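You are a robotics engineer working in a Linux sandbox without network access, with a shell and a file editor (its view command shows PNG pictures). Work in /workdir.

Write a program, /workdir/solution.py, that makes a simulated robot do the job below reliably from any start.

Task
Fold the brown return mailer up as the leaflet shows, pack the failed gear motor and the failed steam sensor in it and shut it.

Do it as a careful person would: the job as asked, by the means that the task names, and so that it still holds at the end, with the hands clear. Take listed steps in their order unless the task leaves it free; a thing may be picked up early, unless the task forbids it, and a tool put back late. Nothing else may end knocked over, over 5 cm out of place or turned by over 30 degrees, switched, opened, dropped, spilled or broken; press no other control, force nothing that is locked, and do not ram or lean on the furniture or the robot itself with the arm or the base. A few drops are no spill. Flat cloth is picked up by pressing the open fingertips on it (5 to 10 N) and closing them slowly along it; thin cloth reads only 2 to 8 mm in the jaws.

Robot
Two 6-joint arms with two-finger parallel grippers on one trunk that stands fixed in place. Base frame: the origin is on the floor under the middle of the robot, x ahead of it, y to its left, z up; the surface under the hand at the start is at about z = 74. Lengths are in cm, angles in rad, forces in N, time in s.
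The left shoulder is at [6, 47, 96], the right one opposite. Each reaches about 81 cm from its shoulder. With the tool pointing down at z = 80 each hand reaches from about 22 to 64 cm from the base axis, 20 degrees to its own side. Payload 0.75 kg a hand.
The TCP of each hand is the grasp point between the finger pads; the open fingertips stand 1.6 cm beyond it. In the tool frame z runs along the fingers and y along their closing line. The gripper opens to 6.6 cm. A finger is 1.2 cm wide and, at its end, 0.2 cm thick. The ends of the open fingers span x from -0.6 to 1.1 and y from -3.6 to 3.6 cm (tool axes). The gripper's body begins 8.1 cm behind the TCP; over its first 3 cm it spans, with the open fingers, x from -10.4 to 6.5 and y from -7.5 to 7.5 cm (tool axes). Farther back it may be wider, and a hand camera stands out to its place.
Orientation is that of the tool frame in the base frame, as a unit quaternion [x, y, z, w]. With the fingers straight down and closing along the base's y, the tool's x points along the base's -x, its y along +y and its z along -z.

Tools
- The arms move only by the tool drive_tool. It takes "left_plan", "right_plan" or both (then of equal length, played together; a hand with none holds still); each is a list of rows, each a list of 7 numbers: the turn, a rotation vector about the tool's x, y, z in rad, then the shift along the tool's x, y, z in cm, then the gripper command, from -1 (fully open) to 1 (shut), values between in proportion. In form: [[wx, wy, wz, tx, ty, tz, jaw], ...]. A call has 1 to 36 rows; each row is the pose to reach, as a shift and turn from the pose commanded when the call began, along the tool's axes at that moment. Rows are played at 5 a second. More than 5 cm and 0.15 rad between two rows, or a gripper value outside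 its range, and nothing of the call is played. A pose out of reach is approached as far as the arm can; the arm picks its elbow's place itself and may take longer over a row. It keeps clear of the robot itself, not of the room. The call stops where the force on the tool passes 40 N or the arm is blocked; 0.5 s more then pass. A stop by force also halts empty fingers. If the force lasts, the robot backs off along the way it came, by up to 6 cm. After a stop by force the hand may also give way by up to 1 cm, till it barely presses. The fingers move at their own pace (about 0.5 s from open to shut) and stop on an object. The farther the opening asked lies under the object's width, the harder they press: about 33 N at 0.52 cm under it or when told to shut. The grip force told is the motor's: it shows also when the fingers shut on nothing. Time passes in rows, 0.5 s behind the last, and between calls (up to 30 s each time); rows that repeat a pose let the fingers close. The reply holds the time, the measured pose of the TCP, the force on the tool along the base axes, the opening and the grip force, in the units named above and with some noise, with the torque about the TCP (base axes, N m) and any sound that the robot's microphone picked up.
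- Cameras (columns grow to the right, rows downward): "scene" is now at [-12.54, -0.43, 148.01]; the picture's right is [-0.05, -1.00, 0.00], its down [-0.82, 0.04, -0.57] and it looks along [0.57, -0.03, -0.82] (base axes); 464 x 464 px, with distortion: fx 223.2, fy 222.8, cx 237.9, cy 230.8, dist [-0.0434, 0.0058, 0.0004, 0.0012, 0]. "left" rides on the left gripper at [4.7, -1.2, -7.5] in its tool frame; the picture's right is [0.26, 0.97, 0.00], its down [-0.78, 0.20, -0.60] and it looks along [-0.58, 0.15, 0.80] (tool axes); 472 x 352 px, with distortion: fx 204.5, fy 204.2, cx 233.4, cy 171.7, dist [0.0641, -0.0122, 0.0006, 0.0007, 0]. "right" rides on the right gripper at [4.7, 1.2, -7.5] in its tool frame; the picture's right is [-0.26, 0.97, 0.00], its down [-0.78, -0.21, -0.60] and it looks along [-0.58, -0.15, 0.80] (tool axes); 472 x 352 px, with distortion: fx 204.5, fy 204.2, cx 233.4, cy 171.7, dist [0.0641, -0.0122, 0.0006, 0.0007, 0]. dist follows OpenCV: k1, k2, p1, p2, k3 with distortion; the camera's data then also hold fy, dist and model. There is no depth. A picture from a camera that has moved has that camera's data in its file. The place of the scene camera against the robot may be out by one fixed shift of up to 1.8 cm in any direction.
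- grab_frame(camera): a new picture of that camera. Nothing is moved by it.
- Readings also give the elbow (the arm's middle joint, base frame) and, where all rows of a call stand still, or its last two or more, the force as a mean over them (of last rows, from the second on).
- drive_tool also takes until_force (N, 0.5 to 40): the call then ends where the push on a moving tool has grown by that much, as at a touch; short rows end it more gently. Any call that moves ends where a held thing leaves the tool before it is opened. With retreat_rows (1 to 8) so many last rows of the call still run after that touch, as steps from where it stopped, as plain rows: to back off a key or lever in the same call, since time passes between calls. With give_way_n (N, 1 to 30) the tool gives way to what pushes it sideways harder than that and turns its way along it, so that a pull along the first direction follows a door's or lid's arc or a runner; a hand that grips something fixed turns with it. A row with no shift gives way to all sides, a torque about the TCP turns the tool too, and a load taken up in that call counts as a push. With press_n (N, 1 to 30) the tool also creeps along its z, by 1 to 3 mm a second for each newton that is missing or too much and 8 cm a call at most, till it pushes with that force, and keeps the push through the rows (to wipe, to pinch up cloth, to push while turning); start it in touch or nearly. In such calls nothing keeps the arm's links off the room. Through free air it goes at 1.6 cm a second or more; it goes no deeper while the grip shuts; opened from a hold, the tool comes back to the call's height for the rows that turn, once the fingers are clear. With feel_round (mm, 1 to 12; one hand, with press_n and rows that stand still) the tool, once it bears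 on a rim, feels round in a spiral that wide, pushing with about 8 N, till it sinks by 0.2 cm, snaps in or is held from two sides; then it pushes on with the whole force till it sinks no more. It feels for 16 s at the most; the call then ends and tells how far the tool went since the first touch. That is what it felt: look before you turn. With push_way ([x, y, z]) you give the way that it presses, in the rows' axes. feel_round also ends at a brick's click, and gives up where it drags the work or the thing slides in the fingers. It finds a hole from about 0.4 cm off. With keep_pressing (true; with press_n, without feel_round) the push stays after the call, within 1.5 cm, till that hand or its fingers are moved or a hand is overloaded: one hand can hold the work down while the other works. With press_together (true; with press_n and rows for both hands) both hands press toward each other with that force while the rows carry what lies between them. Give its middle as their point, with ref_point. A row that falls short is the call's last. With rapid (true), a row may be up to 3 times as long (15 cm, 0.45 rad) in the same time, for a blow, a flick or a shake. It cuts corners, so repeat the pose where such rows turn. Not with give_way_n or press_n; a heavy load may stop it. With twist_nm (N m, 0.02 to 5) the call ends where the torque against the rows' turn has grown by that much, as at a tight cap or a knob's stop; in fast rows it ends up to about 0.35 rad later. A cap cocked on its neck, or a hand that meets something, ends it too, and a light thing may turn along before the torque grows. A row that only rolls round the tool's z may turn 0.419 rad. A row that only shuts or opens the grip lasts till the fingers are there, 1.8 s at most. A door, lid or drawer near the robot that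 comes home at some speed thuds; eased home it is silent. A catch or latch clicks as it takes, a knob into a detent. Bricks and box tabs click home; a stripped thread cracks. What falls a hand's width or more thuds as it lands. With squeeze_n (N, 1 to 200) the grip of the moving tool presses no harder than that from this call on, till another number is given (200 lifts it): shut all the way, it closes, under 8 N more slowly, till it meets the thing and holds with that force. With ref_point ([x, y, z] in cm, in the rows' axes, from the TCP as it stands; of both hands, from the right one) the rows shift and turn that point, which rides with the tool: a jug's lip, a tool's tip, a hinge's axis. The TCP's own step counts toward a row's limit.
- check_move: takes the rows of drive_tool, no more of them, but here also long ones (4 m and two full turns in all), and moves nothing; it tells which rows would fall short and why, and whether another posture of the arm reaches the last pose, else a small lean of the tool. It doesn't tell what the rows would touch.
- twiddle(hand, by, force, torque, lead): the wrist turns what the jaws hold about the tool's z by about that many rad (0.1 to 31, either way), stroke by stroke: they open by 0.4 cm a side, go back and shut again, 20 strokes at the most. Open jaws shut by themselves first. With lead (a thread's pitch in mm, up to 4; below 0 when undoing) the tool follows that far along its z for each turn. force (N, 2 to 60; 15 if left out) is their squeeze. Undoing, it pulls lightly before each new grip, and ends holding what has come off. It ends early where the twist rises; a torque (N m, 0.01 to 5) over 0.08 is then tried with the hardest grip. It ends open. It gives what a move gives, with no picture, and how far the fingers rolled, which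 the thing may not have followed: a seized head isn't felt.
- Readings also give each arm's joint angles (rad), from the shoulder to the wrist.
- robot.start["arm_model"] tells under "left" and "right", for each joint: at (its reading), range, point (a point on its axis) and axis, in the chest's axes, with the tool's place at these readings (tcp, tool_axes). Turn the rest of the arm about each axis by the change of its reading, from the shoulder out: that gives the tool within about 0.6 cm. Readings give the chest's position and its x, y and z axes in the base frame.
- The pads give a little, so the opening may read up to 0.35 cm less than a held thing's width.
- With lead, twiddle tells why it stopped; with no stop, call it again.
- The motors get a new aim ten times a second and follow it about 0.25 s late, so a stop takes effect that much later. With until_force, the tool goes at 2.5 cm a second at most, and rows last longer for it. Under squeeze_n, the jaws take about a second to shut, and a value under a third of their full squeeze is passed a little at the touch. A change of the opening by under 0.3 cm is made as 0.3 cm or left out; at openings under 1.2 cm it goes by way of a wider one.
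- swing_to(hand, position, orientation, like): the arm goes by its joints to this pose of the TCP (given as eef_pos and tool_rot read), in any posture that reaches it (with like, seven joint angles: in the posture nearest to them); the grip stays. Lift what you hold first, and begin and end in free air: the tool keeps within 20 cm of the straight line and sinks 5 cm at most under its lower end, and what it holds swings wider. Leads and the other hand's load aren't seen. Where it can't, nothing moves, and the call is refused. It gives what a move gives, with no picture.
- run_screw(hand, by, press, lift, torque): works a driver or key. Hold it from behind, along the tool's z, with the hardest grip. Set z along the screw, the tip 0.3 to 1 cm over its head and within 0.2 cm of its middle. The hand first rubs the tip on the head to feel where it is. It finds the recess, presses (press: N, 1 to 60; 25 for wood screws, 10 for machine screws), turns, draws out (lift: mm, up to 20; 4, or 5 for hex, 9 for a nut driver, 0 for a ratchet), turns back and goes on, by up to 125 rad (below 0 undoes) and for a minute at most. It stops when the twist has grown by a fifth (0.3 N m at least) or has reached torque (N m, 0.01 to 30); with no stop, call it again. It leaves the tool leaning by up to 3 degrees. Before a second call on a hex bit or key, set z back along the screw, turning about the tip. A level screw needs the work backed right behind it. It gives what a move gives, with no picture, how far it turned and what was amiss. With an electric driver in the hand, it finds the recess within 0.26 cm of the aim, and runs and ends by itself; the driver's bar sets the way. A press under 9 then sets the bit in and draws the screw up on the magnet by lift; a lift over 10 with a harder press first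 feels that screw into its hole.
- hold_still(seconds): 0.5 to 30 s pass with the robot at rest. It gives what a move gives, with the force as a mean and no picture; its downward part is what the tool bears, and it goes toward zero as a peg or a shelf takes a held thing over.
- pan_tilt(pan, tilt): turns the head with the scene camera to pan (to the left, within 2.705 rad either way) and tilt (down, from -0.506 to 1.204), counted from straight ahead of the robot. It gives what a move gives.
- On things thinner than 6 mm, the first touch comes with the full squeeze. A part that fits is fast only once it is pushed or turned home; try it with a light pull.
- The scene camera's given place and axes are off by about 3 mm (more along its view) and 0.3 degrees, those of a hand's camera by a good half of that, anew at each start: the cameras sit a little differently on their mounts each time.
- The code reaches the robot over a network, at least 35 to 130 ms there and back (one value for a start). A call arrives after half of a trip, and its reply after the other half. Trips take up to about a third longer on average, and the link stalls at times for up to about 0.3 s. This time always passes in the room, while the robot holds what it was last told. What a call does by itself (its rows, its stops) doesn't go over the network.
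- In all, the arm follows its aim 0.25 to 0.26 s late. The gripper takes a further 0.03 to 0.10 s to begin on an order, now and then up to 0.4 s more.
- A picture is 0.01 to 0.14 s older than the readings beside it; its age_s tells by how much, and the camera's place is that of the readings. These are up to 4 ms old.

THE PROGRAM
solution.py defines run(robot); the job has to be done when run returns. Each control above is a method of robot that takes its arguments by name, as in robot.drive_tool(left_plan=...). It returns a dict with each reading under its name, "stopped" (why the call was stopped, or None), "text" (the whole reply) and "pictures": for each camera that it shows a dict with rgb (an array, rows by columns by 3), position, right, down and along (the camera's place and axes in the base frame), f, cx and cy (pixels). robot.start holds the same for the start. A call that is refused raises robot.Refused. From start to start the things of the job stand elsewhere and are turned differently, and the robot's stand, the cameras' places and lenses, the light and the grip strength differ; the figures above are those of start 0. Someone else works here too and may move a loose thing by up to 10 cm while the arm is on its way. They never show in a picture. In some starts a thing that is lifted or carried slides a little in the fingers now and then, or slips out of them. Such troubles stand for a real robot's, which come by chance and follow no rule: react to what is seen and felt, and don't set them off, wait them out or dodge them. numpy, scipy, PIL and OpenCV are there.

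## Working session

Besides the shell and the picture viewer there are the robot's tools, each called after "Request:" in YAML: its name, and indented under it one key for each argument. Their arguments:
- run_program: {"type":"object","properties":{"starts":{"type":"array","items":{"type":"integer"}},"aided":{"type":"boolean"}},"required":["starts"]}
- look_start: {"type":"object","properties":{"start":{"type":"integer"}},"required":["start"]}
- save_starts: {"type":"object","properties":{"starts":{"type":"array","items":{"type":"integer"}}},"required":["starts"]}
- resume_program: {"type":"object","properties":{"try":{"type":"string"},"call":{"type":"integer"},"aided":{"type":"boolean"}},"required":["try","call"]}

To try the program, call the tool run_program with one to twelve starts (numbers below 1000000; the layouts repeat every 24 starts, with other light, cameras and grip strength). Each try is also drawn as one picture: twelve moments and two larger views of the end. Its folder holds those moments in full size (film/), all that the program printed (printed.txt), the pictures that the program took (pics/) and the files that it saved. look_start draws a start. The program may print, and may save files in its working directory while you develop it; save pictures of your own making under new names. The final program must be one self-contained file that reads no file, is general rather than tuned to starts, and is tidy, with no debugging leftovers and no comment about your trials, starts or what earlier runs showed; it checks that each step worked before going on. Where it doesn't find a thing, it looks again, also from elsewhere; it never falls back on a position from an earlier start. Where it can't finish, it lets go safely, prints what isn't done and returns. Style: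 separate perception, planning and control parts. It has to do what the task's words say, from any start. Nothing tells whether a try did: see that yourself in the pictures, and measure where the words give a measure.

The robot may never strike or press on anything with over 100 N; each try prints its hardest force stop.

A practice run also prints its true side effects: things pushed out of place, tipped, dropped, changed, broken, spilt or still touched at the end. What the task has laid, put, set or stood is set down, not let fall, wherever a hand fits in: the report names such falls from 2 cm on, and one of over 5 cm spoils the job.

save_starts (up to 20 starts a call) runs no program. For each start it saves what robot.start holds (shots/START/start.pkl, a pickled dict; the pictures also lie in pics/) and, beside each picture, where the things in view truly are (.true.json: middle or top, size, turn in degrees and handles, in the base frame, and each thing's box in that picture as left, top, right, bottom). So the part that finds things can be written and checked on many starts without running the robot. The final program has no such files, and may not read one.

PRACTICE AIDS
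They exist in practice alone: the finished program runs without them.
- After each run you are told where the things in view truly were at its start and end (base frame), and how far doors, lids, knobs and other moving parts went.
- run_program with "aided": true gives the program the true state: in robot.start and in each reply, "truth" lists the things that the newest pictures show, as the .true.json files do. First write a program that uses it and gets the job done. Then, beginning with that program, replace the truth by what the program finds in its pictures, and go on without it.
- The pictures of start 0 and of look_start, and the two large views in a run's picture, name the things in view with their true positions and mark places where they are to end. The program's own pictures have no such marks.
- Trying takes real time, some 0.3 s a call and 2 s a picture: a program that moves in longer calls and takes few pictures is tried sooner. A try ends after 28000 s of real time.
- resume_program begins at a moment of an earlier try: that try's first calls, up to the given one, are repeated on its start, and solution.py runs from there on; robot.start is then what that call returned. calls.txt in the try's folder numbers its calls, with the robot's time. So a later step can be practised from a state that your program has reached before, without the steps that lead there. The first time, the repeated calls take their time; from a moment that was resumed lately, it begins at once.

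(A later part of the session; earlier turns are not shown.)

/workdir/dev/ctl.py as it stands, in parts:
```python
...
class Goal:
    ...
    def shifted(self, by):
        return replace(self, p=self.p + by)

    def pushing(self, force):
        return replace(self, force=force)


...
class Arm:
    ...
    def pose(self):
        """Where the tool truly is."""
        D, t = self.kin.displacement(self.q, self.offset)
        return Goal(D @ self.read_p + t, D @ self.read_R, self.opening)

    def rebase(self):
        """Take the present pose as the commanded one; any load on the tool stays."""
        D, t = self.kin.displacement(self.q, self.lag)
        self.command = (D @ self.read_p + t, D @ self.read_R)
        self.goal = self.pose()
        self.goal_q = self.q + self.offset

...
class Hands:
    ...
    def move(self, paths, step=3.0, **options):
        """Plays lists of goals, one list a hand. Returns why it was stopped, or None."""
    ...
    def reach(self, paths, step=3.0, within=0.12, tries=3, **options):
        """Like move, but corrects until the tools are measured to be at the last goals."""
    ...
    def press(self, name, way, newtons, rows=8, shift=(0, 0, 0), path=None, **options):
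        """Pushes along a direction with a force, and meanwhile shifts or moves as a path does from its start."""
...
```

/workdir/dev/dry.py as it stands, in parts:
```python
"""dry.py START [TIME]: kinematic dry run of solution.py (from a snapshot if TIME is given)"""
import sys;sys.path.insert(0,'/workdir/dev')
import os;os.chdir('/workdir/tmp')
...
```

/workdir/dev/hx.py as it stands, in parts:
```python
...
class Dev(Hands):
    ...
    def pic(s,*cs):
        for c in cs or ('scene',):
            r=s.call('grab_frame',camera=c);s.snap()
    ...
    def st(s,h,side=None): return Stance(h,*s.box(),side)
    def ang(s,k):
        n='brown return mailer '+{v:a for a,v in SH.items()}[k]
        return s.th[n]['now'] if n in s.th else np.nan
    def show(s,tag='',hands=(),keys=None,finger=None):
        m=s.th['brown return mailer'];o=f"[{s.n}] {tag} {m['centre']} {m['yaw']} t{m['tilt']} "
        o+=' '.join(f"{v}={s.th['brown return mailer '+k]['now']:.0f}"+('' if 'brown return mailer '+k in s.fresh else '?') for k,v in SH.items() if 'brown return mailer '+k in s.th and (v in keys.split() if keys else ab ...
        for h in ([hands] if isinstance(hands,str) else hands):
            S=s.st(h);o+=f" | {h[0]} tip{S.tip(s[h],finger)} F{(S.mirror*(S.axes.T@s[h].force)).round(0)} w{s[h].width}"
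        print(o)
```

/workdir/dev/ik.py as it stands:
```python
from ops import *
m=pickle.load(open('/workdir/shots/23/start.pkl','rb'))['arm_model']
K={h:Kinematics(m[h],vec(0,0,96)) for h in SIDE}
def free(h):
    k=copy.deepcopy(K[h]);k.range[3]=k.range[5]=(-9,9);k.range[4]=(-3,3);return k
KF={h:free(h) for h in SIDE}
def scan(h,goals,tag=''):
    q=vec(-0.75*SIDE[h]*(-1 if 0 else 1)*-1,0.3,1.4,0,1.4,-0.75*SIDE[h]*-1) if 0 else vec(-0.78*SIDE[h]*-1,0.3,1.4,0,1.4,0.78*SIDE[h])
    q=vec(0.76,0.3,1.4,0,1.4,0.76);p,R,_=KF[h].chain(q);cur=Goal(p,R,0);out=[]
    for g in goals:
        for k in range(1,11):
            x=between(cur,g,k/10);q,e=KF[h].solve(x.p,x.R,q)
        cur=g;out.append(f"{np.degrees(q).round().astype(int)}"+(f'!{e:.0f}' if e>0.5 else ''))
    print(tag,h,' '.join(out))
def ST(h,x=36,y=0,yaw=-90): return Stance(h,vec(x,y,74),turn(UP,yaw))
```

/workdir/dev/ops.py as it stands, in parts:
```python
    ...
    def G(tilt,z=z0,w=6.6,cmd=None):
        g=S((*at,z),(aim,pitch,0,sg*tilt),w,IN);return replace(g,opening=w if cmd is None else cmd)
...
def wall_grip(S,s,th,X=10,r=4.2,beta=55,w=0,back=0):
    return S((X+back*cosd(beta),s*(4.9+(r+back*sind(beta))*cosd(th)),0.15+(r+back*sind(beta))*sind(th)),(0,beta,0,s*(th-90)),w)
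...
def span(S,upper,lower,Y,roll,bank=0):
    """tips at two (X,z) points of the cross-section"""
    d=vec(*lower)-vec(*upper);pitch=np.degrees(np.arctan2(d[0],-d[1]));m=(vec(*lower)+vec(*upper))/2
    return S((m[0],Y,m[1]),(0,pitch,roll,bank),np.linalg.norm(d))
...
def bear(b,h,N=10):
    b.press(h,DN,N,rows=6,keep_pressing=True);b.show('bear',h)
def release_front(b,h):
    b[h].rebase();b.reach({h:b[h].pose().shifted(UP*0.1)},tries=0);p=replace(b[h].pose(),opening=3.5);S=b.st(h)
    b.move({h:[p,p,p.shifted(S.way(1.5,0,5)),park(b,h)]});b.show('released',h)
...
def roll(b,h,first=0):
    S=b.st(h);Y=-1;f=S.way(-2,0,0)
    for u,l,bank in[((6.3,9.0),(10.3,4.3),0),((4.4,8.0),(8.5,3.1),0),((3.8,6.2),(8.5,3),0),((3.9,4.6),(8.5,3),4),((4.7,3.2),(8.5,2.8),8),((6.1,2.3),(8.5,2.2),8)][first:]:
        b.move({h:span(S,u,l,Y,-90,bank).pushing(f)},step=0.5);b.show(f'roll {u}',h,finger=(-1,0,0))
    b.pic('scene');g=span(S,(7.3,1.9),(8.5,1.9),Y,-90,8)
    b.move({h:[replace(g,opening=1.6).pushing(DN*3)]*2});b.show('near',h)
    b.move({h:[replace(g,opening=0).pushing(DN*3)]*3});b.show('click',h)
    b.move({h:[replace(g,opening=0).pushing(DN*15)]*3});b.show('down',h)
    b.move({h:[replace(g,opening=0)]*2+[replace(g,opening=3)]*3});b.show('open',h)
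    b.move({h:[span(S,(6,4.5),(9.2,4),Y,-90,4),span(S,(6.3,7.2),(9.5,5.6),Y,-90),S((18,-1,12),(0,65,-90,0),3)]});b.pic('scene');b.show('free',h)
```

View /workdir/start0/pics/000_scene.png

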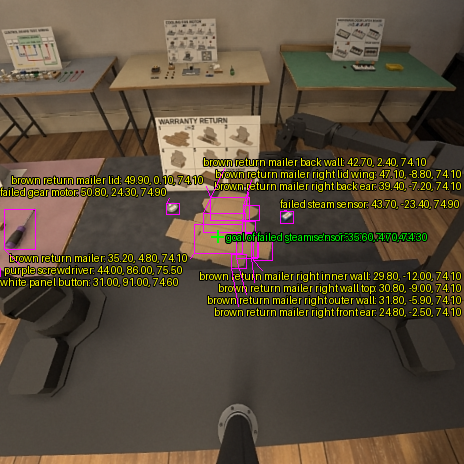

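```bash
cd /workdir; cat dev/lib.py | head -200; cat dev/mont.py dev/srch.py; ls tmp | head -100; ls runs/051_start23 runs/051_start23/pics; cat runs/051_start23/log.txt; cat runs/049_start23/log.txt
```

```text
import numpy as np, cv2, pickle, builtins
_log=open('log.txt','a',buffering=1) if 'runs' in __import__('os').getcwd() else None
def print(*a,**k): builtins.print(*a,**k,file=_log)
from scipy.spatial.transform import Rotation as Rot
np.set_printoptions(precision=2,suppress=True,linewidth=200)
A=lambda *a: np.array(a,float)
def unit(v): v=np.asarray(v,float); return v/np.linalg.norm(v)
def frame(z, x=None, y=None):
    z=unit(z)
    if x is None:
        x=np.cross(y,z)
    x=np.array(x,float);x=unit(x-z*(x@z))
    return np.column_stack([x,np.cross(z,x),z])
def rot(axis,deg): return Rot.from_rotvec(unit(axis)*np.radians(deg)).as_matrix()
def rv(R): return Rot.from_matrix(R).as_rotvec()
def rod(a,t):
    K=np.array([[0,-a[2],a[1]],[a[2],0,-a[0]],[-a[1],a[0],0]]);return np.eye(3)+np.sin(t)*K+(1-np.cos(t))*K@K
class Kin:
    J=[0,1,3,4,5,6]
    def __init__(s,m):
        s.at=np.array(m['at'])[s.J];s.rng=np.array(m['range'])[s.J];s.pt=np.array(m['point'])[s.J]+[0,0,96];s.ax=np.array([unit(m['axis'][j]) for j in s.J])
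        s.tcp=np.array(m['tcp'])+[0,0,96];s.R=Rot.from_matrix(np.array(m['tool_axes']).T).as_matrix()
    def fk(s,q,full=False):
        R=np.eye(3);t=np.zeros(3);P=[];Ax=[]
        for i in range(6):
            P.append(R@s.pt[i]+t);Ax.append(R@s.ax[i])
            Ri=rod(s.ax[i],q[i]-s.at[i]);t=t+R@(s.pt[i]-Ri@s.pt[i]);R=R@Ri
        p=R@s.tcp+t
        return (p,R@s.R,np.array(P),np.array(Ax)) if full else (p,R@s.R)
    def jac(s,q):
        p,R,P,Ax=s.fk(q,True);return np.vstack([np.cross(Ax,p-P).T,Ax.T])
    def ik(s,p,R,q,n=60):
        q=np.array(q,float)
        for _ in range(n):
            p0,R0,P,Ax=s.fk(q,True);e=np.r_[p-p0,20*rv(R@R0.T)]
            if np.linalg.norm(e)<1e-2:break
            J=np.vstack([np.cross(Ax,p0-P).T,20*Ax.T])
            d=np.linalg.solve(J.T@J+0.5*np.eye(6),J.T@e);d*=min(1,0.3/np.abs(d).max())
            q=np.clip(q+d,s.rng[:,0],s.rng[:,1])
        return q,np.linalg.norm(e)
def project(cam,P):
    d=np.atleast_2d(P)-cam['position'];z=d@cam['along'];x=d@cam['right']/z;y=d@cam['down']/z
    k1,k2,p1,p2,k3=cam['dist'];r=x*x+y*y;g=1+k1*r+k2*r*r+k3*r**3
    return np.c_[cam['cx']+cam['f']*(x*g+2*p1*x*y+p2*(r+2*x*x)),cam['cy']+cam['fy']*(y*g+p1*(r+2*y*y)+2*p2*x*y)]
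def rays(cam,uv):
    K=np.array([[cam['f'],0,cam['cx']],[0,cam['fy'],cam['cy']],[0,0,1]])
    n=cv2.undistortPointsIter(np.asarray(uv,float).reshape(-1,1,2),K,np.array(cam['dist'],float),None,None,(3,30,1e-6)).reshape(-1,2)
    return n[:,:1]*cam['right']+n[:,1:]*cam['down']+np.array(cam['along'])
SH={'front wall':'F','back wall':'B','lid':'L','tuck flap':'T','left front ear':'lfe','right front ear':'rfe','left back ear':'lbe','right back ear':'rbe',
 'left outer wall':'lo','left wall top':'lt','left inner wall':'li','right outer wall':'ro','right wall top':'rt','right inner wall':'ri','left lid wing':'lw','right lid wing':'rw'}
KP=A(60,240,210,30,100,15);LAG=A(1.5,11,7.5,2,4,1)*1e-3
DRY=False;PLAT_X=17.8;PLAT_Z=84
def _box(x,y,z,d=1.5):
    g=[np.linspace(a,b,max(2,int(abs(b-a)/d)+1)) for a,b in(x,y,z)];G=np.stack(np.meshgrid(*g,indexing='ij'),-1)
    m=np.ones(G.shape[:3],bool);m[1:-1,1:-1,1:-1]=False;return G[m]
BODY=np.vstack([_box((-2.3,2.5),(-7.7,7.7),(-10.2,-7.6)),_box((4,6.5),(-2,2),(-9.3,-7)),_box((-10.8,-6),(-2.2,2.2),(-14,-9.8)),_box((-4,2),(-2,2),(-14,-10)),_box((-2.8,2.8),(-2.8,2.8),(-23,-14))])
FING=np.array([(x*(0.6+0.35*min(d,6.3))+0.25,0.1+y*(0.1+0.42*min(d,6.2)),1.6-d) for d in np.arange(0,9.1,1) for x in(-1,0,1) for y in(0,1)])
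HAND_BODY0=2*len(FING)
def hand_pts(jaw):
    w=(1-jaw)*3.3/2;f=FING+[0,w,0];return np.vstack([f,f*[1,-1,1],BODY])
class Bot:
    def __init__(s,robot,cmd=None):
        s.r=robot;s.last=robot.start;s.n=0
        s.cmd={h:s.pose(h) for h in('left','right')} if cmd is None else cmd
        s.jaw={h:(1.0 if s.last[h+'_gripper_width']<0.2 else 1-s.last[h+'_gripper_width']/3.3) for h in('left','right')}
        s.jaw={h:float(np.clip(v,-1,1)) for h,v in s.jaw.items()}
        s.th={};s.rec=[];s.note(s.last);s.hist=[]
        am=robot.start.get('arm_model') or pickle.load(open('/workdir/shots/23/start.pkl','rb'))['arm_model']
        s.K={h:Kin(am[h]) for h in s.cmd};s.des={};s.q={};s.lag={}
        for h in s.K: s.sync(h)
    def pose(s,h): return np.array(s.last[h+'_eef_pos']),Rot.from_quat(s.last[h+'_tool_rot']).as_matrix()
    def note(s,r):
        s.fresh={}
        for t in r.get('truth') or []:
            s.fresh[t['name']]=s.th[t['name']]=t
    def call(s,name,**k):
        r=getattr(s.r,name)(**k);s.n+=1;s.note(r)
        if 'left_eef_pos' in r:s.last=r
        ex=[l for l in r['text'].split('\n') if not l.startswith(('time','left_','right_','chest','head pan','left joints','right joints','taken','stops so far'))]
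        if ex:print('  !!',s.n,ex)
        s.rec.append((name,k,{a:v for a,v in r.items() if a not in('pictures','text')}))
        return r
    def pic(s,c='scene'):
        return s.call('grab_frame',camera=c)['pictures'][c]
    def box(s):
        m=s.th['brown return mailer'];a=np.radians(m['yaw']);c=np.array(m['centre'],float);c[2]=74
        return c,np.array([[np.cos(a),-np.sin(a),0],[np.sin(a),np.cos(a),0],[0,0,1]])
    def angles(s):
        o=' '.join(f"{v}={s.fresh['brown return mailer '+k]['now']:.1f}" for k,v in SH.items() if 'brown return mailer '+k in s.fresh)
        m=s.fresh.get('brown return mailer')
        return (f"{m['centre']} {m['yaw']} t{m['tilt']} " if m else '')+o
    def show(s,tag='',hands=('left','right')):
        o=f"[{s.n}] {tag} t={s.last['time']}"
        for h in hands:
            p,R=s.pose(h);o+=f" | {h[0]} p{p} e{p-s.des[h][0]} F{np.array(s.last[h+'_force']).round(0)} w{s.last[h+'_gripper_width']}"
        print(o,'|',s.angles())
    def check(s,h,p,R,jaw,q):
        s.now=getattr(s,'now',{});P=p+hand_pts(jaw)@R.T;s.now[h]=P;m=[]
        if ((P[:,0]<PLAT_X)&(P[:,2]<PLAT_Z)).any():m.append('platform')
        if P[HAND_BODY0:,2].min()<74.3:m.append('table')
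        o='left' if h=='right' else 'right'
        if o in s.now:
            d=np.linalg.norm(P[:,None]-s.now[o][None],axis=2).min()
            if d<1.5:m.append(f'hands{d:.0f}')
        if abs(q[4])<0.15:m.append('wrist singular')
        k=(s.n,h,tuple(m))
        if m and k!=getattr(s,'_k',{}).get(h):builtins.print('   CHECK call',s.n+1,h,m,p,q)
        s._k={**getattr(s,'_k',{}),h:k}
    def sync(s,h):
        s.cmd[h]=s.pose(h);s.des[h]=(*s.pose(h),s.jaw[h],np.zeros(3));s.q[h]=np.array(s.last[h+'_joint angles'])[Kin.J];s.lag[h]=np.zeros(6)
    def adopt(s,h):
        p,R=s.pose(h);q=np.array(s.last[h+'_joint angles'])[Kin.J];dx=s.K[h].jac(q)@s.lag[h]
        s.cmd[h]=(p+dx[:3],Rot.from_rotvec(dx[3:]).as_matrix()@R);s.des[h]=(p,R,s.jaw[h],np.zeros(3));s.q[h]=q
    def servo(s,tol=0.15,n=3,**k):
        H=[h for h in('left','right') if h in k];T={h:(k[h] if isinstance(k[h],tuple) else k[h][-1]) for h in H}
        for h in H:s.adopt(h)
        s.go(**k)
        for i in range(n):
            bad={h:T[h] for h in H if np.linalg.norm(s.pose(h)[0]-T[h][0])>tol or np.linalg.norm(rv(s.pose(h)[1].T@T[h][1]))>0.03}
            if not bad:break
            for h in bad:s.adopt(h)
            s.go(**bad)
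    def press(s,h,way,N,rows=8,shift=(0,0,0),jaw=None,**k):
        R=s.pose(h)[1];q0=np.array(s.last[h+'_joint angles'])[Kin.J];j=s.jaw[h] if jaw is None else jaw
        r=s.call('drive_tool',**{h+'_plan':[[0,0,0,*map(float,R.T@np.array(shift,float)*(i+1)/rows),float(j)] for i in range(rows)]},push_way=list(map(float,R.T@unit(way))),press_n=N,**k)
        s.jaw[h]=j;s.lag[h]=np.clip(s.lag[h]+3*(np.array(s.last[h+'_joint angles'])[Kin.J]-q0),-LAG,LAG);s.adopt(h)
        if DRY:s.r.c[h]=s.cmd[h]
        return r
    def go(s,left=None,right=None,v=3.0,w=0.12,**kw):
        """each: list of (p,R[,jaw[,F]]) waypoints"""
        W={h:x for h,x in(('left',left),('right',right)) if x is not None}
        W={h:([x] if isinstance(x,tuple) else x) for h,x in W.items()}
        rows={h:[] for h in W};cur={h:s.des[h] for h in W}
        for i in range(max(len(x) for x in W.values())):
            nx={}
            for h in W:
                a=W[h][min(i,len(W[h])-1)]
                nx[h]=(cur[h][0] if a[0] is None else np.array(a[0],float),cur[h][1] if a[1] is None else a[1],a[2] if len(a)>2 and a[2] is not None else cur[h][2],np.array(a[3],float) if len(a)>3 else np.zeros(3))
            n=max(1,max(int(np.ceil(max(np.linalg.norm(nx[h][0]-cur[h][0])/v,np.linalg.norm(rv(cur[h][1].T@nx[h][1]))/w,np.linalg.norm(nx[h][3]-cur[h][3])/4))) for h in W))
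            for h in W:
                d=rv(cur[h][1].T@nx[h][1]);K=s.K[h]
                for k in range(1,n+1):
                    p=cur[h][0]+(nx[h][0]-cur[h][0])*k/n;R=cur[h][1]@Rot.from_rotvec(d*k/n).as_matrix();F=cur[h][3]+(nx[h][3]-cur[h][3])*k/n
                    q,e=K.ik(p,R,s.q[h])
                    if e>0.5: raise Exception(f'IK {h} {p} {e} {q}')
                    if DRY: s.check(h,p,R,nx[h][2],q)
                    s.lag[h]=np.clip(s.lag[h]+3*(q-s.q[h]),-LAG,LAG);s.q[h]=q
                    J=K.jac(q);dx=J@(s.lag[h]+(J[:3].T@F/100+J[3:].T@np.cross(R@A(0,0,0.016),F))/KP)
                    rows[h].append((p+dx[:3],Rot.from_rotvec(dx[3:]).as_matrix()@R,nx[h][2]))
            cur=nx
        N=len(next(iter(rows.values())))
        for h in W: s.des[h]=cur[h]
        for a in range(0,N,36):
            k={}
            for h in W:
                p0,R0=s.cmd[h]
                k[h+'_plan']=[[*map(float,rv(R0.T@R)),*map(float,R0.T@(p-p0)),float(j)] for p,R,j in rows[h][a:a+36]]
            r=s.call('drive_tool',**k,**kw)
            for h in W:
                p,R,j=rows[h][a:a+36][-1];s.cmd[h]=(p,R);s.jaw[h]=j
                if any(x.startswith(h+' hand out of reach') for x in r): s.sync(h)
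            s.hist.append((s.n,dict(s.cmd),dict(s.jaw),dict(s.des)))
            if r['stopped']:
                for h in s.cmd: s.sync(h)
                break
        return r
    def save(s): pickle.dump((s.hist,s.rec),open('hist.pkl','wb'))
def ori(az,el,roll=0):
    a,e=np.radians([az,el]);z=A(np.cos(e)*np.cos(a),np.cos(e)*np.sin(a),-np.sin(e));x=-A(np.sin(e)*np.cos(a),np.sin(e)*np.sin(a),np.cos(e))
    return frame(z,x)@rot([0,0,1],roll)
class Fr:
    def __init__(s,c,R): s.c=c;s.R=R
    def __call__(s,p,O,jaw=1,f=0,F=(0,0,0)):
        """tip (finger f: -1,0,1 along tool y; 'lo' the lower one) at p in this frame"""
        R=s.R@O
        if f=='lo': f=-np.sign(R[2,1])
        w=(1-jaw)*3.3
        return (s.c+s.R@np.array(p,float)-R@A(0,f*w/2,1.6),R,jaw,s.R@A(*F))
    def tip(s,b,h,f=0):
        p,R=b.pose(h)
        if f=='lo': f=-np.sign(R[2,1])
        return s.R.T@(p+R@A(0,f*b.last[h+'_gripper_width']/2,1.6)-s.c)
def boxfr(x,y,yaw):
    return Fr(A(x,y,74),rot([0,0,1],yaw))
def pick(b,keys):
    a=b.angles();return a.split(' t')[0]+' '+' '.join(x for x in a.split() if x.split('=')[0] in keys.split())

def ang(b,k):
    n='brown return mailer '+{v:a for a,v in SH.items()}[k]
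    return b.fresh[n]['now'] if n in b.fresh else np.nan
def touch(b,h,F,L,p,f='lo',step=0.4,tol=0.22):
    """descend from p; returns tip reading at contact"""
    p=np.array(p,float)
    for i in range(8):
        b.go(**{h:L(p)});t=F.tip(b,h,f)
        if t[2]-p[2]>tol and i: return t
        p[2]-=step
    return t
import sys,cv2,numpy as np,glob
# mont.py run cols scale names...
def mont(ims,cols):
    h=max(i.shape[0] for i in ims);w=max(i.shape[1] for i in ims)
    ims=[cv2.copyMakeBorder(i,0,h-i.shape[0],0,w-i.shape[1],0) for i in ims]
    while len(ims)%cols: ims.append(np.zeros_like(ims[0]))
    return np.vstack([np.hstack(ims[i:i+cols]) for i in range(0,len(ims),cols)])
if __name__=='__main__':
    run=glob.glob(f'/workdir/runs/{sys.argv[1]}_*')[0];cols=int(sys.argv[2]);sc=float(sys.argv[3]);ims=[]
    for n in sys.argv[4:]:
        for f in sorted(glob.glob(f'{run}/pics/*{n}*.png')):
            im=cv2.imread(f)
            if 'scene' in f:
                import json;from lib import project
                c={k:np.array(v) for k,v in json.load(open(f[:-3]+'json')).items()};u=project(c,[[37,0,80]])[0].astype(int)
                im=cv2.resize(cv2.getRectSubPix(im,(157,117),(float(u[0]),float(u[1]))),(472,352),interpolation=cv2.INTER_CUBIC)
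            else: im=im[::-1,::-1].copy()
            im=(255*(im/255.)**0.75).astype(np.uint8)
            im=cv2.resize(im,None,fx=sc,fy=sc,interpolation=cv2.INTER_CUBIC)
            cv2.putText(im,f.split('/')[-1][:-4],(4,16),0,0.55,(0,255,255),2);ims.append(im)
    cv2.imwrite('/workdir/tmp/a.png',mont(ims,cols))
from ik import *
from clr import *
def ear_pt(sg,th,e,a,s,d):
    up=vec(0,sg*cosd(th),sind(th));n=vec(0,-sg*sind(th),cosd(th));X=vec(1,0,0)
    return vec(8,sg*4.9,0.15)+a*(cosd(e)*X+sind(e)*n)+s*up-d*(cosd(e)*n-sind(e)*X)
def ikm(h,goals,flipped=False,q=None):
    """smallest margin (deg) to joint limits / singularity along the goals"""
    try: q=K[h].posture(goals[0],flipped) if q is None else q
    except Trouble: return -99,None
    m=99;Q=[];cur=goals[0]
    for g in goals:
        for k in (1,2,3):
            x=between(cur,g,k/3);q,e=K[h].solve(x.p,x.R,q)
            if e>0.3: return -50,None
            m=min(m,np.degrees(np.minimum(q-K[h].range[:,0],K[h].range[:,1]-q).min()),abs(np.degrees(q[4]))-5)
        cur=g;Q.append(np.degrees(q).round())
    return m,Q
a.png
all.pkl
all0.png
all1.png
fits.pkl
g.py
geo.py
hist.pkl
kp.py
mosaic.npy
s0.png
s1.py
snaps
t.py
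views.pkl
runs/051_start23:
calls.txt
film
film.png
log.txt
pics
printed.txt
solution.py

runs/051_start23/pics:
193_scene.json
193_scene.png
194_right.json
194_right.png
208_scene.json
208_scene.png
214_scene.json
214_scene.png
snap (226.2, (29.34, 3.37, 79.02), (35.44, -21.25, 83.5)) (226.2, (29.35, 3.38, 79.01), (35.43, -21.25, 83.5)) 145
[146] bear [34.9, 0.1, 74.1] -90.0 t0 F=89 B=63 lfe=80 rfe=81 lbe=64 rbe=71 | l tip[ 2.13 -4.97  4.  ] F[ 6. -2. 10.] w0.22
[147] behind [34.9, 0.0, 74.1] -90.0 t0 F=89 B=63 lfe=80 rfe=81 lbe=64 rbe=71 | r tip[ 5.85 12.07  8.58] F[ 4. -9.  3.] w0.0
[148] pushed [34.9, -0.1, 74.6] -90.0 t5 F=93 B=93 L=5 lfe=80 rfe=81 lbe=64 rbe=71 rw=1 | r tip[6.28 4.4  9.28] F[-3. 12. -3.] w0.0
[150] straight [34.9, -0.1, 74.1] -90.0 t0 F=88 B=76 L=1 lfe=80 rfe=81 lbe=64 rbe=71 rw=1 | r tip[17.65 10.    9.44] F[-2.  8. -5.] w0.0
[153] lifted [34.7, -0.1, 75.7] -90.0 t18 F=69 B=73 lfe=80 rfe=81 lbe=64 rbe=71 rw=1? | l tip[ 2.17 -4.83  7.13] F[-3.  1. -5.] w0.22
[156] under [35.1, 0.2, 75.8] -90.0 t19 F=69 B=72 lfe=80 rfe=81 lbe=64 rbe=71 rw=1? | r tip[20.1  -0.56  0.52] F[ 7. -3.  2.] w0.0
[159] down [35.2, 0.3, 74.2] -90.0 t1 F=88 B=71 lfe=80 rfe=81 lbe=64 rbe=71 ro=6 rt=8 ri=8 rw=1? | r tip[19.59 -0.71  1.52] F[ 4.  5. -6.] w0.0
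[160] bear [35.3, 0.2, 74.2] -90.0 t0 F=89 B=71 lfe=80 rfe=81 lbe=64 rbe=71 ro=4 rt=10 ri=10 rw=1? | l tip[ 2.23 -4.9   3.99] F[ 9. -4. 11.] w0.22
[161] up 17.4 [35.3, 0.2, 74.2] -91.0 t0 F=89 B=71 lfe=80 rfe=81 lbe=64 rbe=71 ro=13 rt=15 ri=14 rw=1 | r tip[18.33 -0.77  4.38] F[ 2.  2. -4.] w0.0
[162] up 15 [35.3, 0.1, 74.2] -91.0 t0 F=89 B=71 lfe=80 rfe=81 lbe=64 rbe=71 ro=25 rt=30 ri=16 rw=1 | r tip[15.52 -0.92  7.26] F[ 4. -0. -4.] w0.0
[163] up 11.8 [35.3, 0.1, 74.1] -91.0 t0 F=88 B=71 lfe=80 rfe=85 lbe=64 rbe=71 ro=50 rt=31 ri=11 rw=1 | r tip[12.25 -1.15  8.77] F[ 2.  0. -5.] w0.0
[164] up 8.3 [35.4, 0.1, 74.1] -90.0 t0 F=88 B=68 lfe=80 rfe=88 lbe=64 rbe=83 ro=75 rt=28 ri=9 rw=1 | r tip[ 8.73 -1.6   9.18] F[ 5. -4.  3.] w0.0
[165] roll (6.3, 9.0) [35.4, 0.1, 74.1] -90.0 t0 F=88 B=68 lfe=80 rfe=89 lbe=64 rbe=89 ro=88 rt=32 ri=11 rw=1 | r tip[ 6.   -1.09  9.24] F[ 3. -4.  4.] w6.22
[166] roll (4.4, 8.0) [35.4, 0.1, 74.1] -90.0 t0 F=88 B=68 lfe=80 rfe=90 lbe=64 rbe=90 ro=90 rt=52 ri=13 rw=1 | r tip[ 4.48 -1.12  8.05] F[ 6. -4.  5.] w6.22
[167] roll (3.8, 6.2) [35.4, 0.1, 74.1] -90.0 t0 F=88 B=68 lfe=80 rfe=90 lbe=64 rbe=90 ro=90 rt=67 ri=23 rw=1 | r tip[ 3.75 -0.99  6.35] F[ 4. -3. -0.] w5.7
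[168] roll (3.9, 4.6) [35.4, 0.1, 74.1] -90.0 t0 F=88 B=68 lfe=80 rfe=90 lbe=64 rbe=90 ro=90 rt=68 ri=45 rw=1 | r tip[ 3.84 -0.99  4.89] F[ 7. -4.  3.] w4.88
[169] roll (4.7, 3.2) [35.5, 0.1, 74.1] -90.0 t0 F=88 B=68 lfe=80 rfe=90 lbe=64 rbe=90 ro=90 rt=66 ri=70 rw=1 | r tip[ 4.52 -1.09  3.34] F[ 3. -0.  3.] w3.92
  !! 170 ['stopped in row 2 (right hand): the held thing left the tool; the commanded pose is now the measured one']
[170] roll (6.1, 2.3) [35.5, 0.2, 74.1] -89.0 t0 F=88 B=68 lfe=80 rfe=89 lbe=64 rbe=89 ro=88 rt=61 ri=99 rw=1 | r tip[ 6.16 -1.06  2.52] F[-0. -0.  0.] w2.44
[172] near [35.6, 0.2, 74.1] -89.0 t0 F=88 B=68 lfe=80 rfe=89 lbe=64 rbe=90 ro=90 rt=65 ri=110 rw=1 | r tip[ 7.88 -1.5   1.71] F[ 4. -3.  2.] w1.48
[173] click [35.6, 0.1, 74.1] -89.0 t0 F=88 B=68 lfe=80 rfe=90 lbe=64 rbe=90 ro=90 rt=66 ri=114 rw=1 | r tip[ 7.92 -1.51  1.71] F[ 5. -4.  5.] w0.81
[174] down [35.6, 0.1, 74.1] -89.0 t0 F=88 B=68 lfe=80 rfe=90 lbe=64 rbe=90 ro=90 rt=66 ri=114 rw=1 | r tip[ 7.94 -1.49  1.71] F[ 4. -3. 19.] w0.81
[175] open [35.6, 0.1, 74.1] -89.0 t0 F=88 B=68 lfe=80 rfe=89 lbe=64 rbe=89 ro=89 rt=60 ri=106 rw=1 | r tip[ 7.88 -1.5   1.72] F[ 0. -1.  2.] w3.03
[177] free [35.6, 0.1, 74.1] -89.0 t0 F=88 B=68 lfe=80 rfe=84 lbe=64 rbe=71 ro=51 rt=37 ri=64 rw=1 | r tip[17.85 -1.55 11.87] F[-5.  6. -3.] w3.11
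snap (213.6, (29.92, 2.88, 79.0), (38.45, -14.06, 80.01)) (213.6, (29.92, 2.88, 79.0), (38.44, -14.07, 80.02)) 135
[138] released [35.1, 0.1, 74.1] -90.0 t0 F=88? B=62? lfe=80 rfe=81 lbe=64 rbe=71 | l tip[19.77 -0.24 15.5 ] F[-5.  4. -2.] w6.55
[141] grip [35.3, 0.1, 74.2] -90.0 t1 F=86 B=62 lfe=80 rfe=81 lbe=64 rbe=71 | l tip[ 2.2  -5.11  4.12] F[ 5. -3.  2.] w0.22
[145] home [34.8, 0.2, 74.2] -90.0 t0 F=88 B=63 lfe=80 rfe=81 lbe=64 rbe=71 | l tip[ 2.19 -5.    4.08] F[ 3. -1.  4.] w0.22
[148] lifted [34.7, -0.1, 75.7] -91.0 t17 F=70 B=63 lfe=80 rfe=81 lbe=64 rbe=71 | l tip[ 2.21 -4.9   6.96] F[-6.  4. -4.] w0.22
[150] under [35.0, 0.4, 75.6] -90.0 t17 F=71 B=63 lfe=80 rfe=81 lbe=64 rbe=71 | r tip[20.05 -0.36  0.38] F[ 8. -2.  3.] w0.0
[153] down [35.2, 0.5, 74.2] -91.0 t0 F=88 B=64 lfe=80 rfe=81 lbe=64 rbe=71 ro=5 rt=8 ri=7 | r tip[19.71 -0.22  1.29] F[ 3.  4. -6.] w0.0
[154] bear [35.2, 0.4, 74.2] -91.0 t0 F=89 B=64 lfe=80 rfe=81 lbe=64 rbe=71 ro=3 rt=10 ri=9 | l tip[ 2.15 -4.92  4.02] F[10. -4. 12.] w0.22
[155] up 17.4 [35.2, 0.4, 74.2] -91.0 t0 F=89 B=64 lfe=80 rfe=81 lbe=64 rbe=71 ro=10 rt=19 ri=15 | r tip[18.32 -0.64  4.1 ] F[ 3. -1. -5.] w0.0
[156] up 15 [35.2, 0.3, 74.2] -91.0 t0 F=89 B=64 lfe=80 rfe=81 lbe=64 rbe=71 ro=24 rt=31 ri=14 | r tip[15.65 -0.74  7.02] F[ 3. -1. -3.] w0.0
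[157] up 11.8 [35.2, 0.3, 74.1] -91.0 t0 F=88 B=64 lfe=80 rfe=84 lbe=64 rbe=71 ro=49 rt=34 ri=10 | r tip[12.25 -0.99  8.71] F[ 1. -0. -4.] w0.0
[158] up 8.3 [35.2, 0.3, 74.1] -91.0 t0 F=88 B=64 lfe=80 rfe=88 lbe=64 rbe=82 ro=76 rt=30 ri=8 | r tip[ 8.68 -1.21  8.91] F[ 4. -5.  2.] w0.0
[160] roll (6.3, 9.0) [35.2, 0.3, 74.1] -91.0 t0 F=88 B=64 lfe=80 rfe=89 lbe=64 rbe=88 ro=87 rt=36 ri=11 | r tip[ 6.21 -1.33  9.04] F[ 3. -4.  5.] w6.22
[161] roll (4.4, 8.0) [35.2, 0.3, 74.1] -91.0 t0 F=88 B=64 lfe=80 rfe=90 lbe=64 rbe=90 ro=90 rt=57 ri=12 | r tip[ 4.56 -1.33  7.69] F[ 5. -3.  4.] w6.18
[162] roll (3.8, 6.2) [35.2, 0.2, 74.1] -91.0 t0 F=88 B=64 lfe=80 rfe=90 lbe=64 rbe=90 ro=90 rt=76 ri=18 | r tip[ 3.74 -1.4   6.  ] F[ 3. -2.  1.] w5.62
[163] roll (3.9, 4.6) [35.3, 0.2, 74.1] -90.0 t0 F=88 B=64 lfe=80 rfe=90 lbe=64 rbe=90 ro=90 rt=76 ri=40 | r tip[ 3.89 -1.44  4.52] F[ 6. -5.  4.] w4.77
[164] roll (4.7, 3.2) [35.3, 0.3, 74.1] -90.0 t0 F=88 B=64 lfe=80 rfe=90 lbe=64 rbe=90 ro=90 rt=75 ri=62 | r tip[ 4.68 -1.36  3.22] F[ 7. -3.  4.] w3.81
[165] roll (6.1, 2.3) [35.3, 0.3, 74.1] -90.0 t0 F=88 B=64 lfe=80 rfe=90 lbe=64 rbe=90 ro=90 rt=74 ri=86 | r tip[ 6.05 -1.4   2.23] F[ 7. -4.  3.] w2.41
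[167] near [35.3, 0.2, 74.1] -90.0 t0 F=88 B=64 lfe=80 rfe=89 lbe=64 rbe=89 ro=90 rt=70 ri=107 | r tip[ 8.06 -1.37  2.04] F[ 3. -3.  2.] w1.55
[168] click [35.3, 0.1, 74.1] -90.0 t0 F=88 B=64 lfe=80 rfe=90 lbe=64 rbe=90 ro=90 rt=69 ri=111 | r tip[ 7.94 -1.42  2.07] F[ 4. -4.  3.] w0.81
[169] open [35.3, 0.1, 74.1] -90.0 t0 F=88 B=64 lfe=80 rfe=89 lbe=64 rbe=89 ro=89 rt=66 ri=100 | r tip[ 7.94 -1.42  2.04] F[ 2. -2.  3.] w3.03
[171] free [35.3, 0.0, 74.1] -91.0 t0 F=88 B=64 lfe=80 rfe=84 lbe=64 rbe=71 ro=50 rt=41 ri=60 | r tip[20.04  0.27 15.72] F[-5.  6. -2.] w6.59
```

```bash
cd /workdir; cat > solution.py <<'E'
import sys; sys.path.insert(0,'/workdir/dev')
from ops import *
def run(robot):
    b=Dev(robot,23);h=R_;o=L;S=b.st(h);Y=-0.8;f=S.way(-2,0,0)
    for u,l,bank in[((3.8,6.2),(8.5,3.2),0),((3.9,4.8),(8.5,3.3),8),((4.8,3.7),(8.5,3.3),18),((6.1,3.3),(8.5,3.3),26),((7.1,3.3),(8.5,3.3),26)]:
        for k in range(2):
            if not b.move({h:span(S,u,l,Y,-90,bank).pushing(f)},step=0.5):break
        b.show(f'roll {u}',h,finger=(-1,0,0))
    g=replace(span(S,(7.5,3.3),(8.5,3.3),Y,-90,26),opening=0)
    b.move({h:[g]*3},squeeze_n=15);b.show('clamp',h)
    b.press(h,DN,6,rows=5,keep_pressing=True);b.show('bear',h)
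    release_front(b,o);b.pic('scene');b.show('rel',h)
    S=b.st(o);att=(-22,20,-90,0);G=lambda x,y,z:S((x,y,z),att)
    b.move({o:[G(18,12,10),G(13,14.5,9.5),G(6,12.5,9)]});b.show('behind',o)
    for y in(7,5.5,4.8,4.2):
        b.move({o:G(6,y,9.3).pushing(S.way(0,-3,0))},step=1);b.show('pushed',o)
    b.pic('scene');b.show('pushed',h)
    b[h].rebase();p=b[h].pose()
    for w in(1.6,0,2.4,0):
        b.move({h:[replace(p,opening=w)]*3});b.show(f'w {w}',h)
    b.move({h:[replace(p,opening=0)]*3},squeeze_n=200);b.show(f'hard',h)
    b.pic('scene')
E
grep '^161 ' runs/049_start23/calls.txt | cut -c1-100; W=1 python dev/dry.py 23 $(grep '^161 ' runs/049_start23/calls.txt | cut -d' ' -f2) | grep -v '^\['
```

```text
161 245.3 s drive_tool
snap (245.3, (np.float64(29.83), np.float64(3.46), np.float64(78.91)), (np.float64(34.59), np.float64(-7.78), np.float64(80.74))) (245.3, (29.83, 3.46, 78.91), (34.59, -7.78, 80.74)) 161
   watch 162 right: right inner/f:-0.3@1.0 right outer/f:-0.0@1.0 right front ear/f:0.2@1.0
   watch 163 right: right inner/f:-0.7@1.0 right outer/f:0.0@1.0 right front ear/f:0.3@1.0
   watch 164 right: right inner/f:-0.9@1.0 right outer/f:0.0@1.0
   watch 165 right: right inner/f:-1.1@1.0 front/f:0.0@1.0 right outer/f:0.0@1.0 right top/f:0.2@1.0
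   watch 166 right: right inner/f:-1.1@1.0 front/f:0.0@1.0 right outer/f:0.0@1.0 right top/f:0.2@1.0
   watch 167 right: right inner/f:-1.0@2.0 right outer/f:-0.4@1.0 right top/f:-0.3@1.0 right front ear/f:-0.1@1.0 front/f:0.0@2.0
   watch 169 left: front/f:-0.2@1.0
   watch 173 left: left wing/f:-1.3@1.0 lid/f:-0.5@0.8
   watch 174 left: left wing/f:-1.2@1.0
   watch 175 left: left wing/f:-0.7@1.0
   watch 176 left: left wing/f:-0.4@1.0
   watch 178 right: right inner/f:-0.8@1.0 right top/f:0.1@1.0 right front ear/f:0.2@1.0
   watch 179 right: right inner/f:-0.7@1.0 right top/f:-0.7@1.0 right front ear/f:-0.5@1.0 right outer/f:-0.3@1.0
   watch 180 right: right inner/f:-0.8@1.0
   watch 181 right: right inner/f:-0.7@1.0 right top/f:-0.7@1.0 right front ear/f:-0.5@1.0 right outer/f:-0.3@1.0
   watch 182 right: right inner/f:-0.7@1.0 right top/f:-0.7@1.0 right front ear/f:-0.5@1.0 right outer/f:-0.3@1.0
time 269.6
```

Request:
resume_program:
  try: "049_start23"
  call: 161
  aided: true

```text
start 23: the program ran to its end; ended at 278 s after 23 calls; force stops 0; side effects: wr box lid is still touched; wr box right side is still touched; wr box right inner is still touched; picture: runs/053_start23/film.png
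truly, at the start (base frame, cm): brown return mailer middle [35.1, -1.9, 74.1], turned -82.0 degrees; failed gear motor middle [39.5, 29.3, 74.9], turned -104.0 degrees; brown return mailer inside top [35.5, -1.9, 74.3], turned -82.0 degrees; failed steam sensor middle [30.6, -28.9, 74.9], turned -89.0 degrees; brown return mailer right inner wall middle [37.6, -19.4, 74.1], turned to -0.0 degrees (shut 90.0, open 0.0); brown return mailer right wall top middle [37.2, -16.2, 74.1], turned to -0.0 degrees (shut 90.0, open 0.0); brown return mailer right outer wall middle [36.7, -13.0, 74.1], turned to -0.0 degrees (shut 90.0, open 0.0); brown return mailer right front ear middle [29.0, -13.0, 74.1], turned to -0.0 degrees (shut 90.0, open 0.0); brown return mailer right back ear middle [44.1, -10.8, 74.1], turned to 0.0 degrees (shut 90.0, open 0.0); brown return mailer left inner wall middle [32.6, 15.5, 74.1], turned to -0.0 degrees (shut 90.0, open 0.0); brown return mailer left wall top middle [33.0, 12.4, 74.1], turned to -0.0 degrees (shut 90.0, open 0.0); brown return mailer left outer wall middle [33.5, 9.2, 74.1], turned to -0.0 degrees (shut 90.0, open 0.0); brown return mailer left front ear middle [26.1, 7.0, 74.1], turned to -0.0 degrees (shut 90.0, open 0.0); brown return mailer left back ear middle [41.2, 9.2, 74.1], turned to 0.0 degrees (shut 90.0, open 0.0); brown return mailer right lid wing middle [51.7, -8.9, 74.1], turned to 0.0 degrees (shut 90.0, open 0.0); brown return mailer front wall middle [27.4, -3.0, 74.1], turned to 0.0 degrees (shut 90.0, open 0.0)
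truly, at the end (base frame, cm): brown return mailer middle [32.2, 1.7, 74.4], turned -76.0 degrees; failed gear motor middle [39.5, 29.3, 74.9], turned -104.0 degrees; brown return mailer inside top [32.6, 1.8, 74.6], turned -76.0 degrees; failed steam sensor middle [30.6, -28.9, 74.9], turned -89.0 degrees; brown return mailer right inner wall middle [33.9, -5.8, 77.8], turned to 118.7 degrees (shut 90.0, open 0.0); brown return mailer right front ear middle [31.0, -6.9, 77.3], turned to 89.9 degrees (shut 90.0, open 0.0); brown return mailer right outer wall middle [34.1, -6.4, 77.4], turned to 90.4 degrees (shut 90.0, open 0.0); brown return mailer right wall top middle [33.9, -6.1, 80.4], turned to 61.0 degrees (shut 90.0, open 0.0); brown return mailer lid middle [39.6, 3.6, 84.9], turned to 5.4 degrees (shut 90.0, open 0.0); brown return mailer left lid wing middle [37.3, 12.6, 84.8], turned to 1.4 degrees (shut 90.0, open 0.0); brown return mailer back wall middle [37.8, 3.1, 77.5], turned to 69.6 degrees (shut 90.0, open 0.0); brown return mailer left back ear middle [33.8, 11.3, 77.8], turned to 64.1 degrees (shut 90.0, open 0.0); brown return mailer front wall middle [27.0, 0.3, 77.0], turned to 82.7 degrees (shut 90.0, open 0.0); brown return mailer tuck flap middle [41.1, 4.0, 92.0], turned to -0.0 degrees (shut 90.0, open 0.0); brown return mailer right lid wing middle [41.9, -5.4, 84.9], turned to 0.2 degrees (shut 90.0, open 0.0); brown return mailer left outer wall middle [29.4, 12.6, 74.4], turned to 0.6 degrees (shut 90.0, open 0.0)
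truly, parts that move: brown return mailer right inner wall turns from 90 (shut) to 0 (open) degrees: -0 at the start, -0 to 118.7 on the way, 118.7 at the end; brown return mailer right wall top turns from 90 (shut) to 0 (open) degrees: -0 at the start, -0 to 75.9 on the way, 61 at the end; brown return mailer right outer wall turns from 90 (shut) to 0 (open) degrees: -0 at the start, -0 to 90.4 on the way, 90.4 at the end; brown return mailer right front ear turns from 90 (shut) to 0 (open) degrees: -0 at the start, -0 to 90.1 on the way, 89.9 at the end; brown return mailer right back ear turns from 90 (shut) to 0 (open) degrees: 0 at the start, 0 to 90.1 on the way, 89.6 at the end; brown return mailer left inner wall turns from 90 (shut) to 0 (open) degrees: -0 at the start, -0 to -0 on the way, -0 at the end; brown return mailer left wall top turns from 90 (shut) to 0 (open) degrees: -0 at the start, -0 to -0 on the way, -0 at the end; brown return mailer left outer wall turns from 90 (shut) to 0 (open) degrees: -0 at the start, -0 to 0.7 on the way, 0.6 at the end
```

```bash
/workdir/dev/lg
```

```text
/workdir/runs/053_start23
snap (245.3, (29.8, 3.47, 78.93), (34.61, -7.78, 80.77)) (245.3, (29.83, 3.46, 78.91), (34.59, -7.78, 80.74)) 161
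[162] roll (3.8, 6.2) [35.2, 0.2, 74.1] -91.0 t0 F=88 B=64 lfe=80 rfe=90 lbe=64 rbe=90 ro=90 rt=76 ri=18 | r tip[ 3.69 -1.04  6.04] F[ 7. -5.  4.] w5.59
[163] roll (3.9, 4.8) [35.3, 0.2, 74.1] -91.0 t0 F=88 B=64 lfe=80 rfe=90 lbe=64 rbe=90 ro=90 rt=75 ri=42 | r tip[ 3.77 -1.2   4.58] F[ 4. -3.  4.] w4.96
[164] roll (4.8, 3.7) [35.4, 0.3, 74.1] -90.0 t0 F=88 B=64 lfe=80 rfe=90 lbe=64 rbe=90 ro=90 rt=74 ri=63 | r tip[ 4.77 -1.07  3.6 ] F[ 6. -3.  4.] w3.74
  !! 165 ['stopped in row 2 (right hand): the held thing left the tool; the commanded pose is now the measured one']
[166] roll (6.1, 3.3) [35.5, 0.4, 74.1] -89.0 t0 F=88 B=64 lfe=80 rfe=90 lbe=64 rbe=90 ro=90 rt=72 ri=86 | r tip[ 6.2  -1.25  3.22] F[-5.  4. -3.] w2.29
[167] roll (7.1, 3.3) [35.5, 0.4, 74.1] -89.0 t0 F=88 B=64 lfe=80 rfe=90 lbe=64 rbe=90 ro=90 rt=68 ri=107 | r tip[ 7.19 -1.36  3.22] F[-3.  3. -3.] w1.26
[168] clamp [35.5, 0.4, 74.1] -89.0 t0 F=88 B=64 lfe=80 rfe=90 lbe=64 rbe=90 ro=90 rt=69 ri=111 | r tip[ 8.03 -1.36  3.16] F[-6.  3. -0.] w0.85
[169] bear [35.5, 0.4, 74.1] -89.0 t0 F=88 B=64 lfe=80 rfe=90 lbe=64 rbe=90 ro=90 rt=68 ri=112 | r tip[ 7.99 -1.33  3.15] F[ 5. -5. 13.] w0.85
[171] released [35.6, 0.5, 74.1] -89.0 t0 F=88 B=64 lfe=80 rfe=90 lbe=64? rbe=90 ro=90 rt=68 ri=112 | l tip[19.6  -0.62 15.01] F[ 1.  1. -5.] w6.59
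[172] rel [35.7, 0.5, 74.1] -89.0 t0 F=88 B=64 lfe=80 rfe=90 lbe=64? rbe=90? ro=90 rt=68 ri=112 | r tip[ 7.98 -1.5   3.17] F[ 2. -2.  8.] w0.85
[173] behind [35.7, 0.5, 74.1] -90.0 t0 F=88 B=64 lfe=80? rfe=90 lbe=64 rbe=90? ro=90 rt=68 ri=112 | l tip[ 5.7  11.49  7.67] F[ 4. -9.  3.] w0.0
[174] pushed [34.5, 1.1, 74.4] -82.0 t2 F=88 B=68 L=6 lfe=80? rfe=90 lbe=64 rbe=90? ro=90 rt=68 ri=112 lw=2 | l tip[4.54 8.17 7.4 ] F[-4. 10. -6.] w0.0
[175] pushed [33.9, 1.3, 74.4] -78.0 t3 F=88 B=68 L=5 lfe=80? rfe=90 lbe=64 rbe=90? ro=90 rt=68 ri=112 lw=2 | l tip[4.12 7.95 7.46] F[-2.  9. -6.] w0.0
[176] pushed [33.6, 1.3, 74.4] -77.0 t3 F=88 B=69 L=5 lfe=80 rfe=90 lbe=64 rbe=90? ro=90 rt=68 ri=112 lw=2 | l tip[4.19 7.85 7.51] F[-3. 11. -6.] w0.0
[177] pushed [33.4, 1.4, 74.5] -75.0 t4 F=88 B=69 L=5 lfe=80 rfe=90 lbe=64 rbe=90? ro=90 rt=67 ri=112 lw=2 | l tip[4.02 7.86 7.54] F[-3. 12. -7.] w0.0
[178] pushed [33.4, 1.4, 74.5] -75.0 t4 F=88 B=69 L=5 lfe=80? rfe=90 lbe=64 rbe=90? ro=90 rt=67 ri=113 lw=2 | r tip[ 8.03 -1.57  3.31] F[ 2. -5.  8.] w1.18
[179] w 1.6 [32.5, 1.3, 74.5] -70.0 t4 F=85 B=69 L=2 lfe=80? rfe=90 lbe=64 rbe=90? ro=90 rt=63 ri=117 lw=1 | r tip[ 8.29 -1.37  3.08] F[ 4. -4.  6.] w1.66
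[180] w 0 [32.5, 1.3, 74.5] -70.0 t4 F=85 B=69 L=2 lfe=80? rfe=90 lbe=64 rbe=90? ro=90 rt=63 ri=117 lw=1 | r tip[ 8.29 -1.38  3.08] F[ 3. -5.  7.] w1.66
[181] w 2.4 [32.2, 1.2, 74.6] -67.0 t5 F=83 B=70 L=2 lfe=79 rfe=90 lbe=64 rbe=90? ro=90 rt=61 ri=116 lw=1 | r tip[ 8.31 -1.4   3.03] F[ 3. -4.  4.] w2.26
[182] w 0 [32.1, 1.4, 74.5] -70.0 t4 F=83 B=70 L=2 lfe=79? rfe=90 lbe=64 rbe=90? ro=90 rt=61 ri=119 lw=1 | r tip[ 8.26 -1.28  2.96] F[-0. -3.  3.] w1.59
[183] hard [32.2, 1.7, 74.4] -76.0 t3 F=83 B=70 L=5 lfe=79? rfe=90 lbe=64 rbe=90? ro=90 rt=61 ri=119 lw=1 | r tip[ 8.09 -1.    2.95] F[-0. -6.  3.] w1.07
```

```bash
cd /workdir; cat >> dev/ops.py <<'E'
def grip_lid(b,h,X=5.8,be=30,r=7.3,to=93):
    S=b.st(h);th=b.ang('B')
    G=lambda th,w=0,back=0:wall_grip(S,1,th,X,r,be,w,back)
    b.reach({h:[G(th,3.5,13),G(th,3.5,7.5)]},tries=1,within=0.3);b.reach({h:G(th,3.5)},tries=1,within=0.2);b.move({h:[G(th)]*2});b.show('grip',h)
    b.move({h:[G(x) for x in np.linspace(th,to,7)[1:]]});b.reach({h:G(to)},tries=1);b.show('upright',h)
    b.mem['grip']=G(to);b.mem['assume']={'back':90}
def raise_side(b,h,Y=-1):
    o=OTHER[h];S=b.st(h);att=(0,40,-90,0);G=lambda x,z,y=Y:S((x,y,z),att)
    b.move({h:G(23,5)});b[o].rebase();g=b.mem['grip'];b.reach({o:g.shifted(UP*3)},tries=1);b.show('lifted',o)
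    b.reach({h:G(21.5,1.0)},tries=1);b.move({h:[G(21,0.6),G(19.0,0.6)]},step=0.5);b.show('under',h);b.pic('scene',h)
    b.move({h:G(18.7,1.5),o:g},step=0.5);b.show('down',o);bear(b,o)
    for x,z in((17.4,4.5),(15,7.3),(11.8,9.0),(8.3,9.3)):
        b.move({h:G(x,z)},step=1);b.show(f'up {x}',h)
def go(b,paths,**k):
    for i in range(3):
        if not b.move(paths,**k):return
def roll(b,h,Y=-0.8,first=0):
    S=b.st(h);f=S.way(-2,0,0)
    for u,l,bank in[((6.3,9.0),(10.3,4.3),0),((4.4,8.0),(8.5,3.2),0),((3.8,6.2),(8.5,3.2),4),((3.9,4.8),(8.5,3.3),14),((4.8,3.7),(8.5,3.3),24),((6.1,3.3),(8.5,3.3),26),((7.1,3.3),(8.5,3.3),26)][first:]:
        go(b,{h:span(S,u,l,Y,-90,bank).pushing(f)},step=0.5);b.show(f'roll {u}',h,finger=(-1,0,0))
    g=replace(span(S,(7.5,3.3),(8.5,3.3),Y,-90,26),opening=0)
    go(b,{h:[g]*3});b.show('click',h);b.pic('scene')
    go(b,{h:[replace(g,opening=3)]*3});b.show('open',h)
E
cat > solution.py <<'E'
import sys; sys.path.insert(0,'/workdir/dev')
from ops import *
def run(robot):
    b=Dev(robot,23)
    bear(b,L)
    grip_lid(b,R_);release_front(b,L);b.pic('scene');b.show('rel',R_)
    raise_side(b,L,-0.5);roll(b,L,-0.8)
E
W=1 python dev/dry.py 23 $(grep '^145 ' runs/049_start23/calls.txt | cut -d' ' -f2) | grep -v '^\['
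```

```text
snap (226.2, (np.float64(29.34), np.float64(3.37), np.float64(79.02)), (np.float64(35.44), np.float64(-21.25), np.float64(83.5))) (226.2, (29.34, 3.37, 79.02), (35.44, -21.25, 83.5)) 145
   watch 150 right: lid/f:-0.1@2.0 right wing/f:-0.1@1.0
   watch 151 right: right wing/f:-1.2@2.0 lid/f:-0.4@1.0
   watch 153 left: front/f:-0.2@1.0
   watch 157 right: lid/f:-0.5@1.0 right wing/f:-0.5@1.0
   watch 159 left: TABLE:0.1@1.0 left inner/f:0.1@1.5
   watch 162 right: lid/f:-0.5@0.3 right wing/f:-0.5@0.7
   watch 169 left: left front ear/f:-0.2@1.0
   watch 170 left: left front ear/f:-0.3@1.0
   watch 171 left: left front ear/f:-0.3@1.0
   watch 172 left: left front ear/f:-0.3@1.0
   watch 173 left: left front ear/f:-0.4@1.0 front/f:0.1@1.0
   watch 174 left: left front ear/f:-0.4@1.0 front/f:0.1@1.0
   watch 175 left: left front ear/f:-0.6@1.0 front/f:0.1@1.0
   watch 177 left: front/f:0.1@1.0
time 265.00000000000006
```

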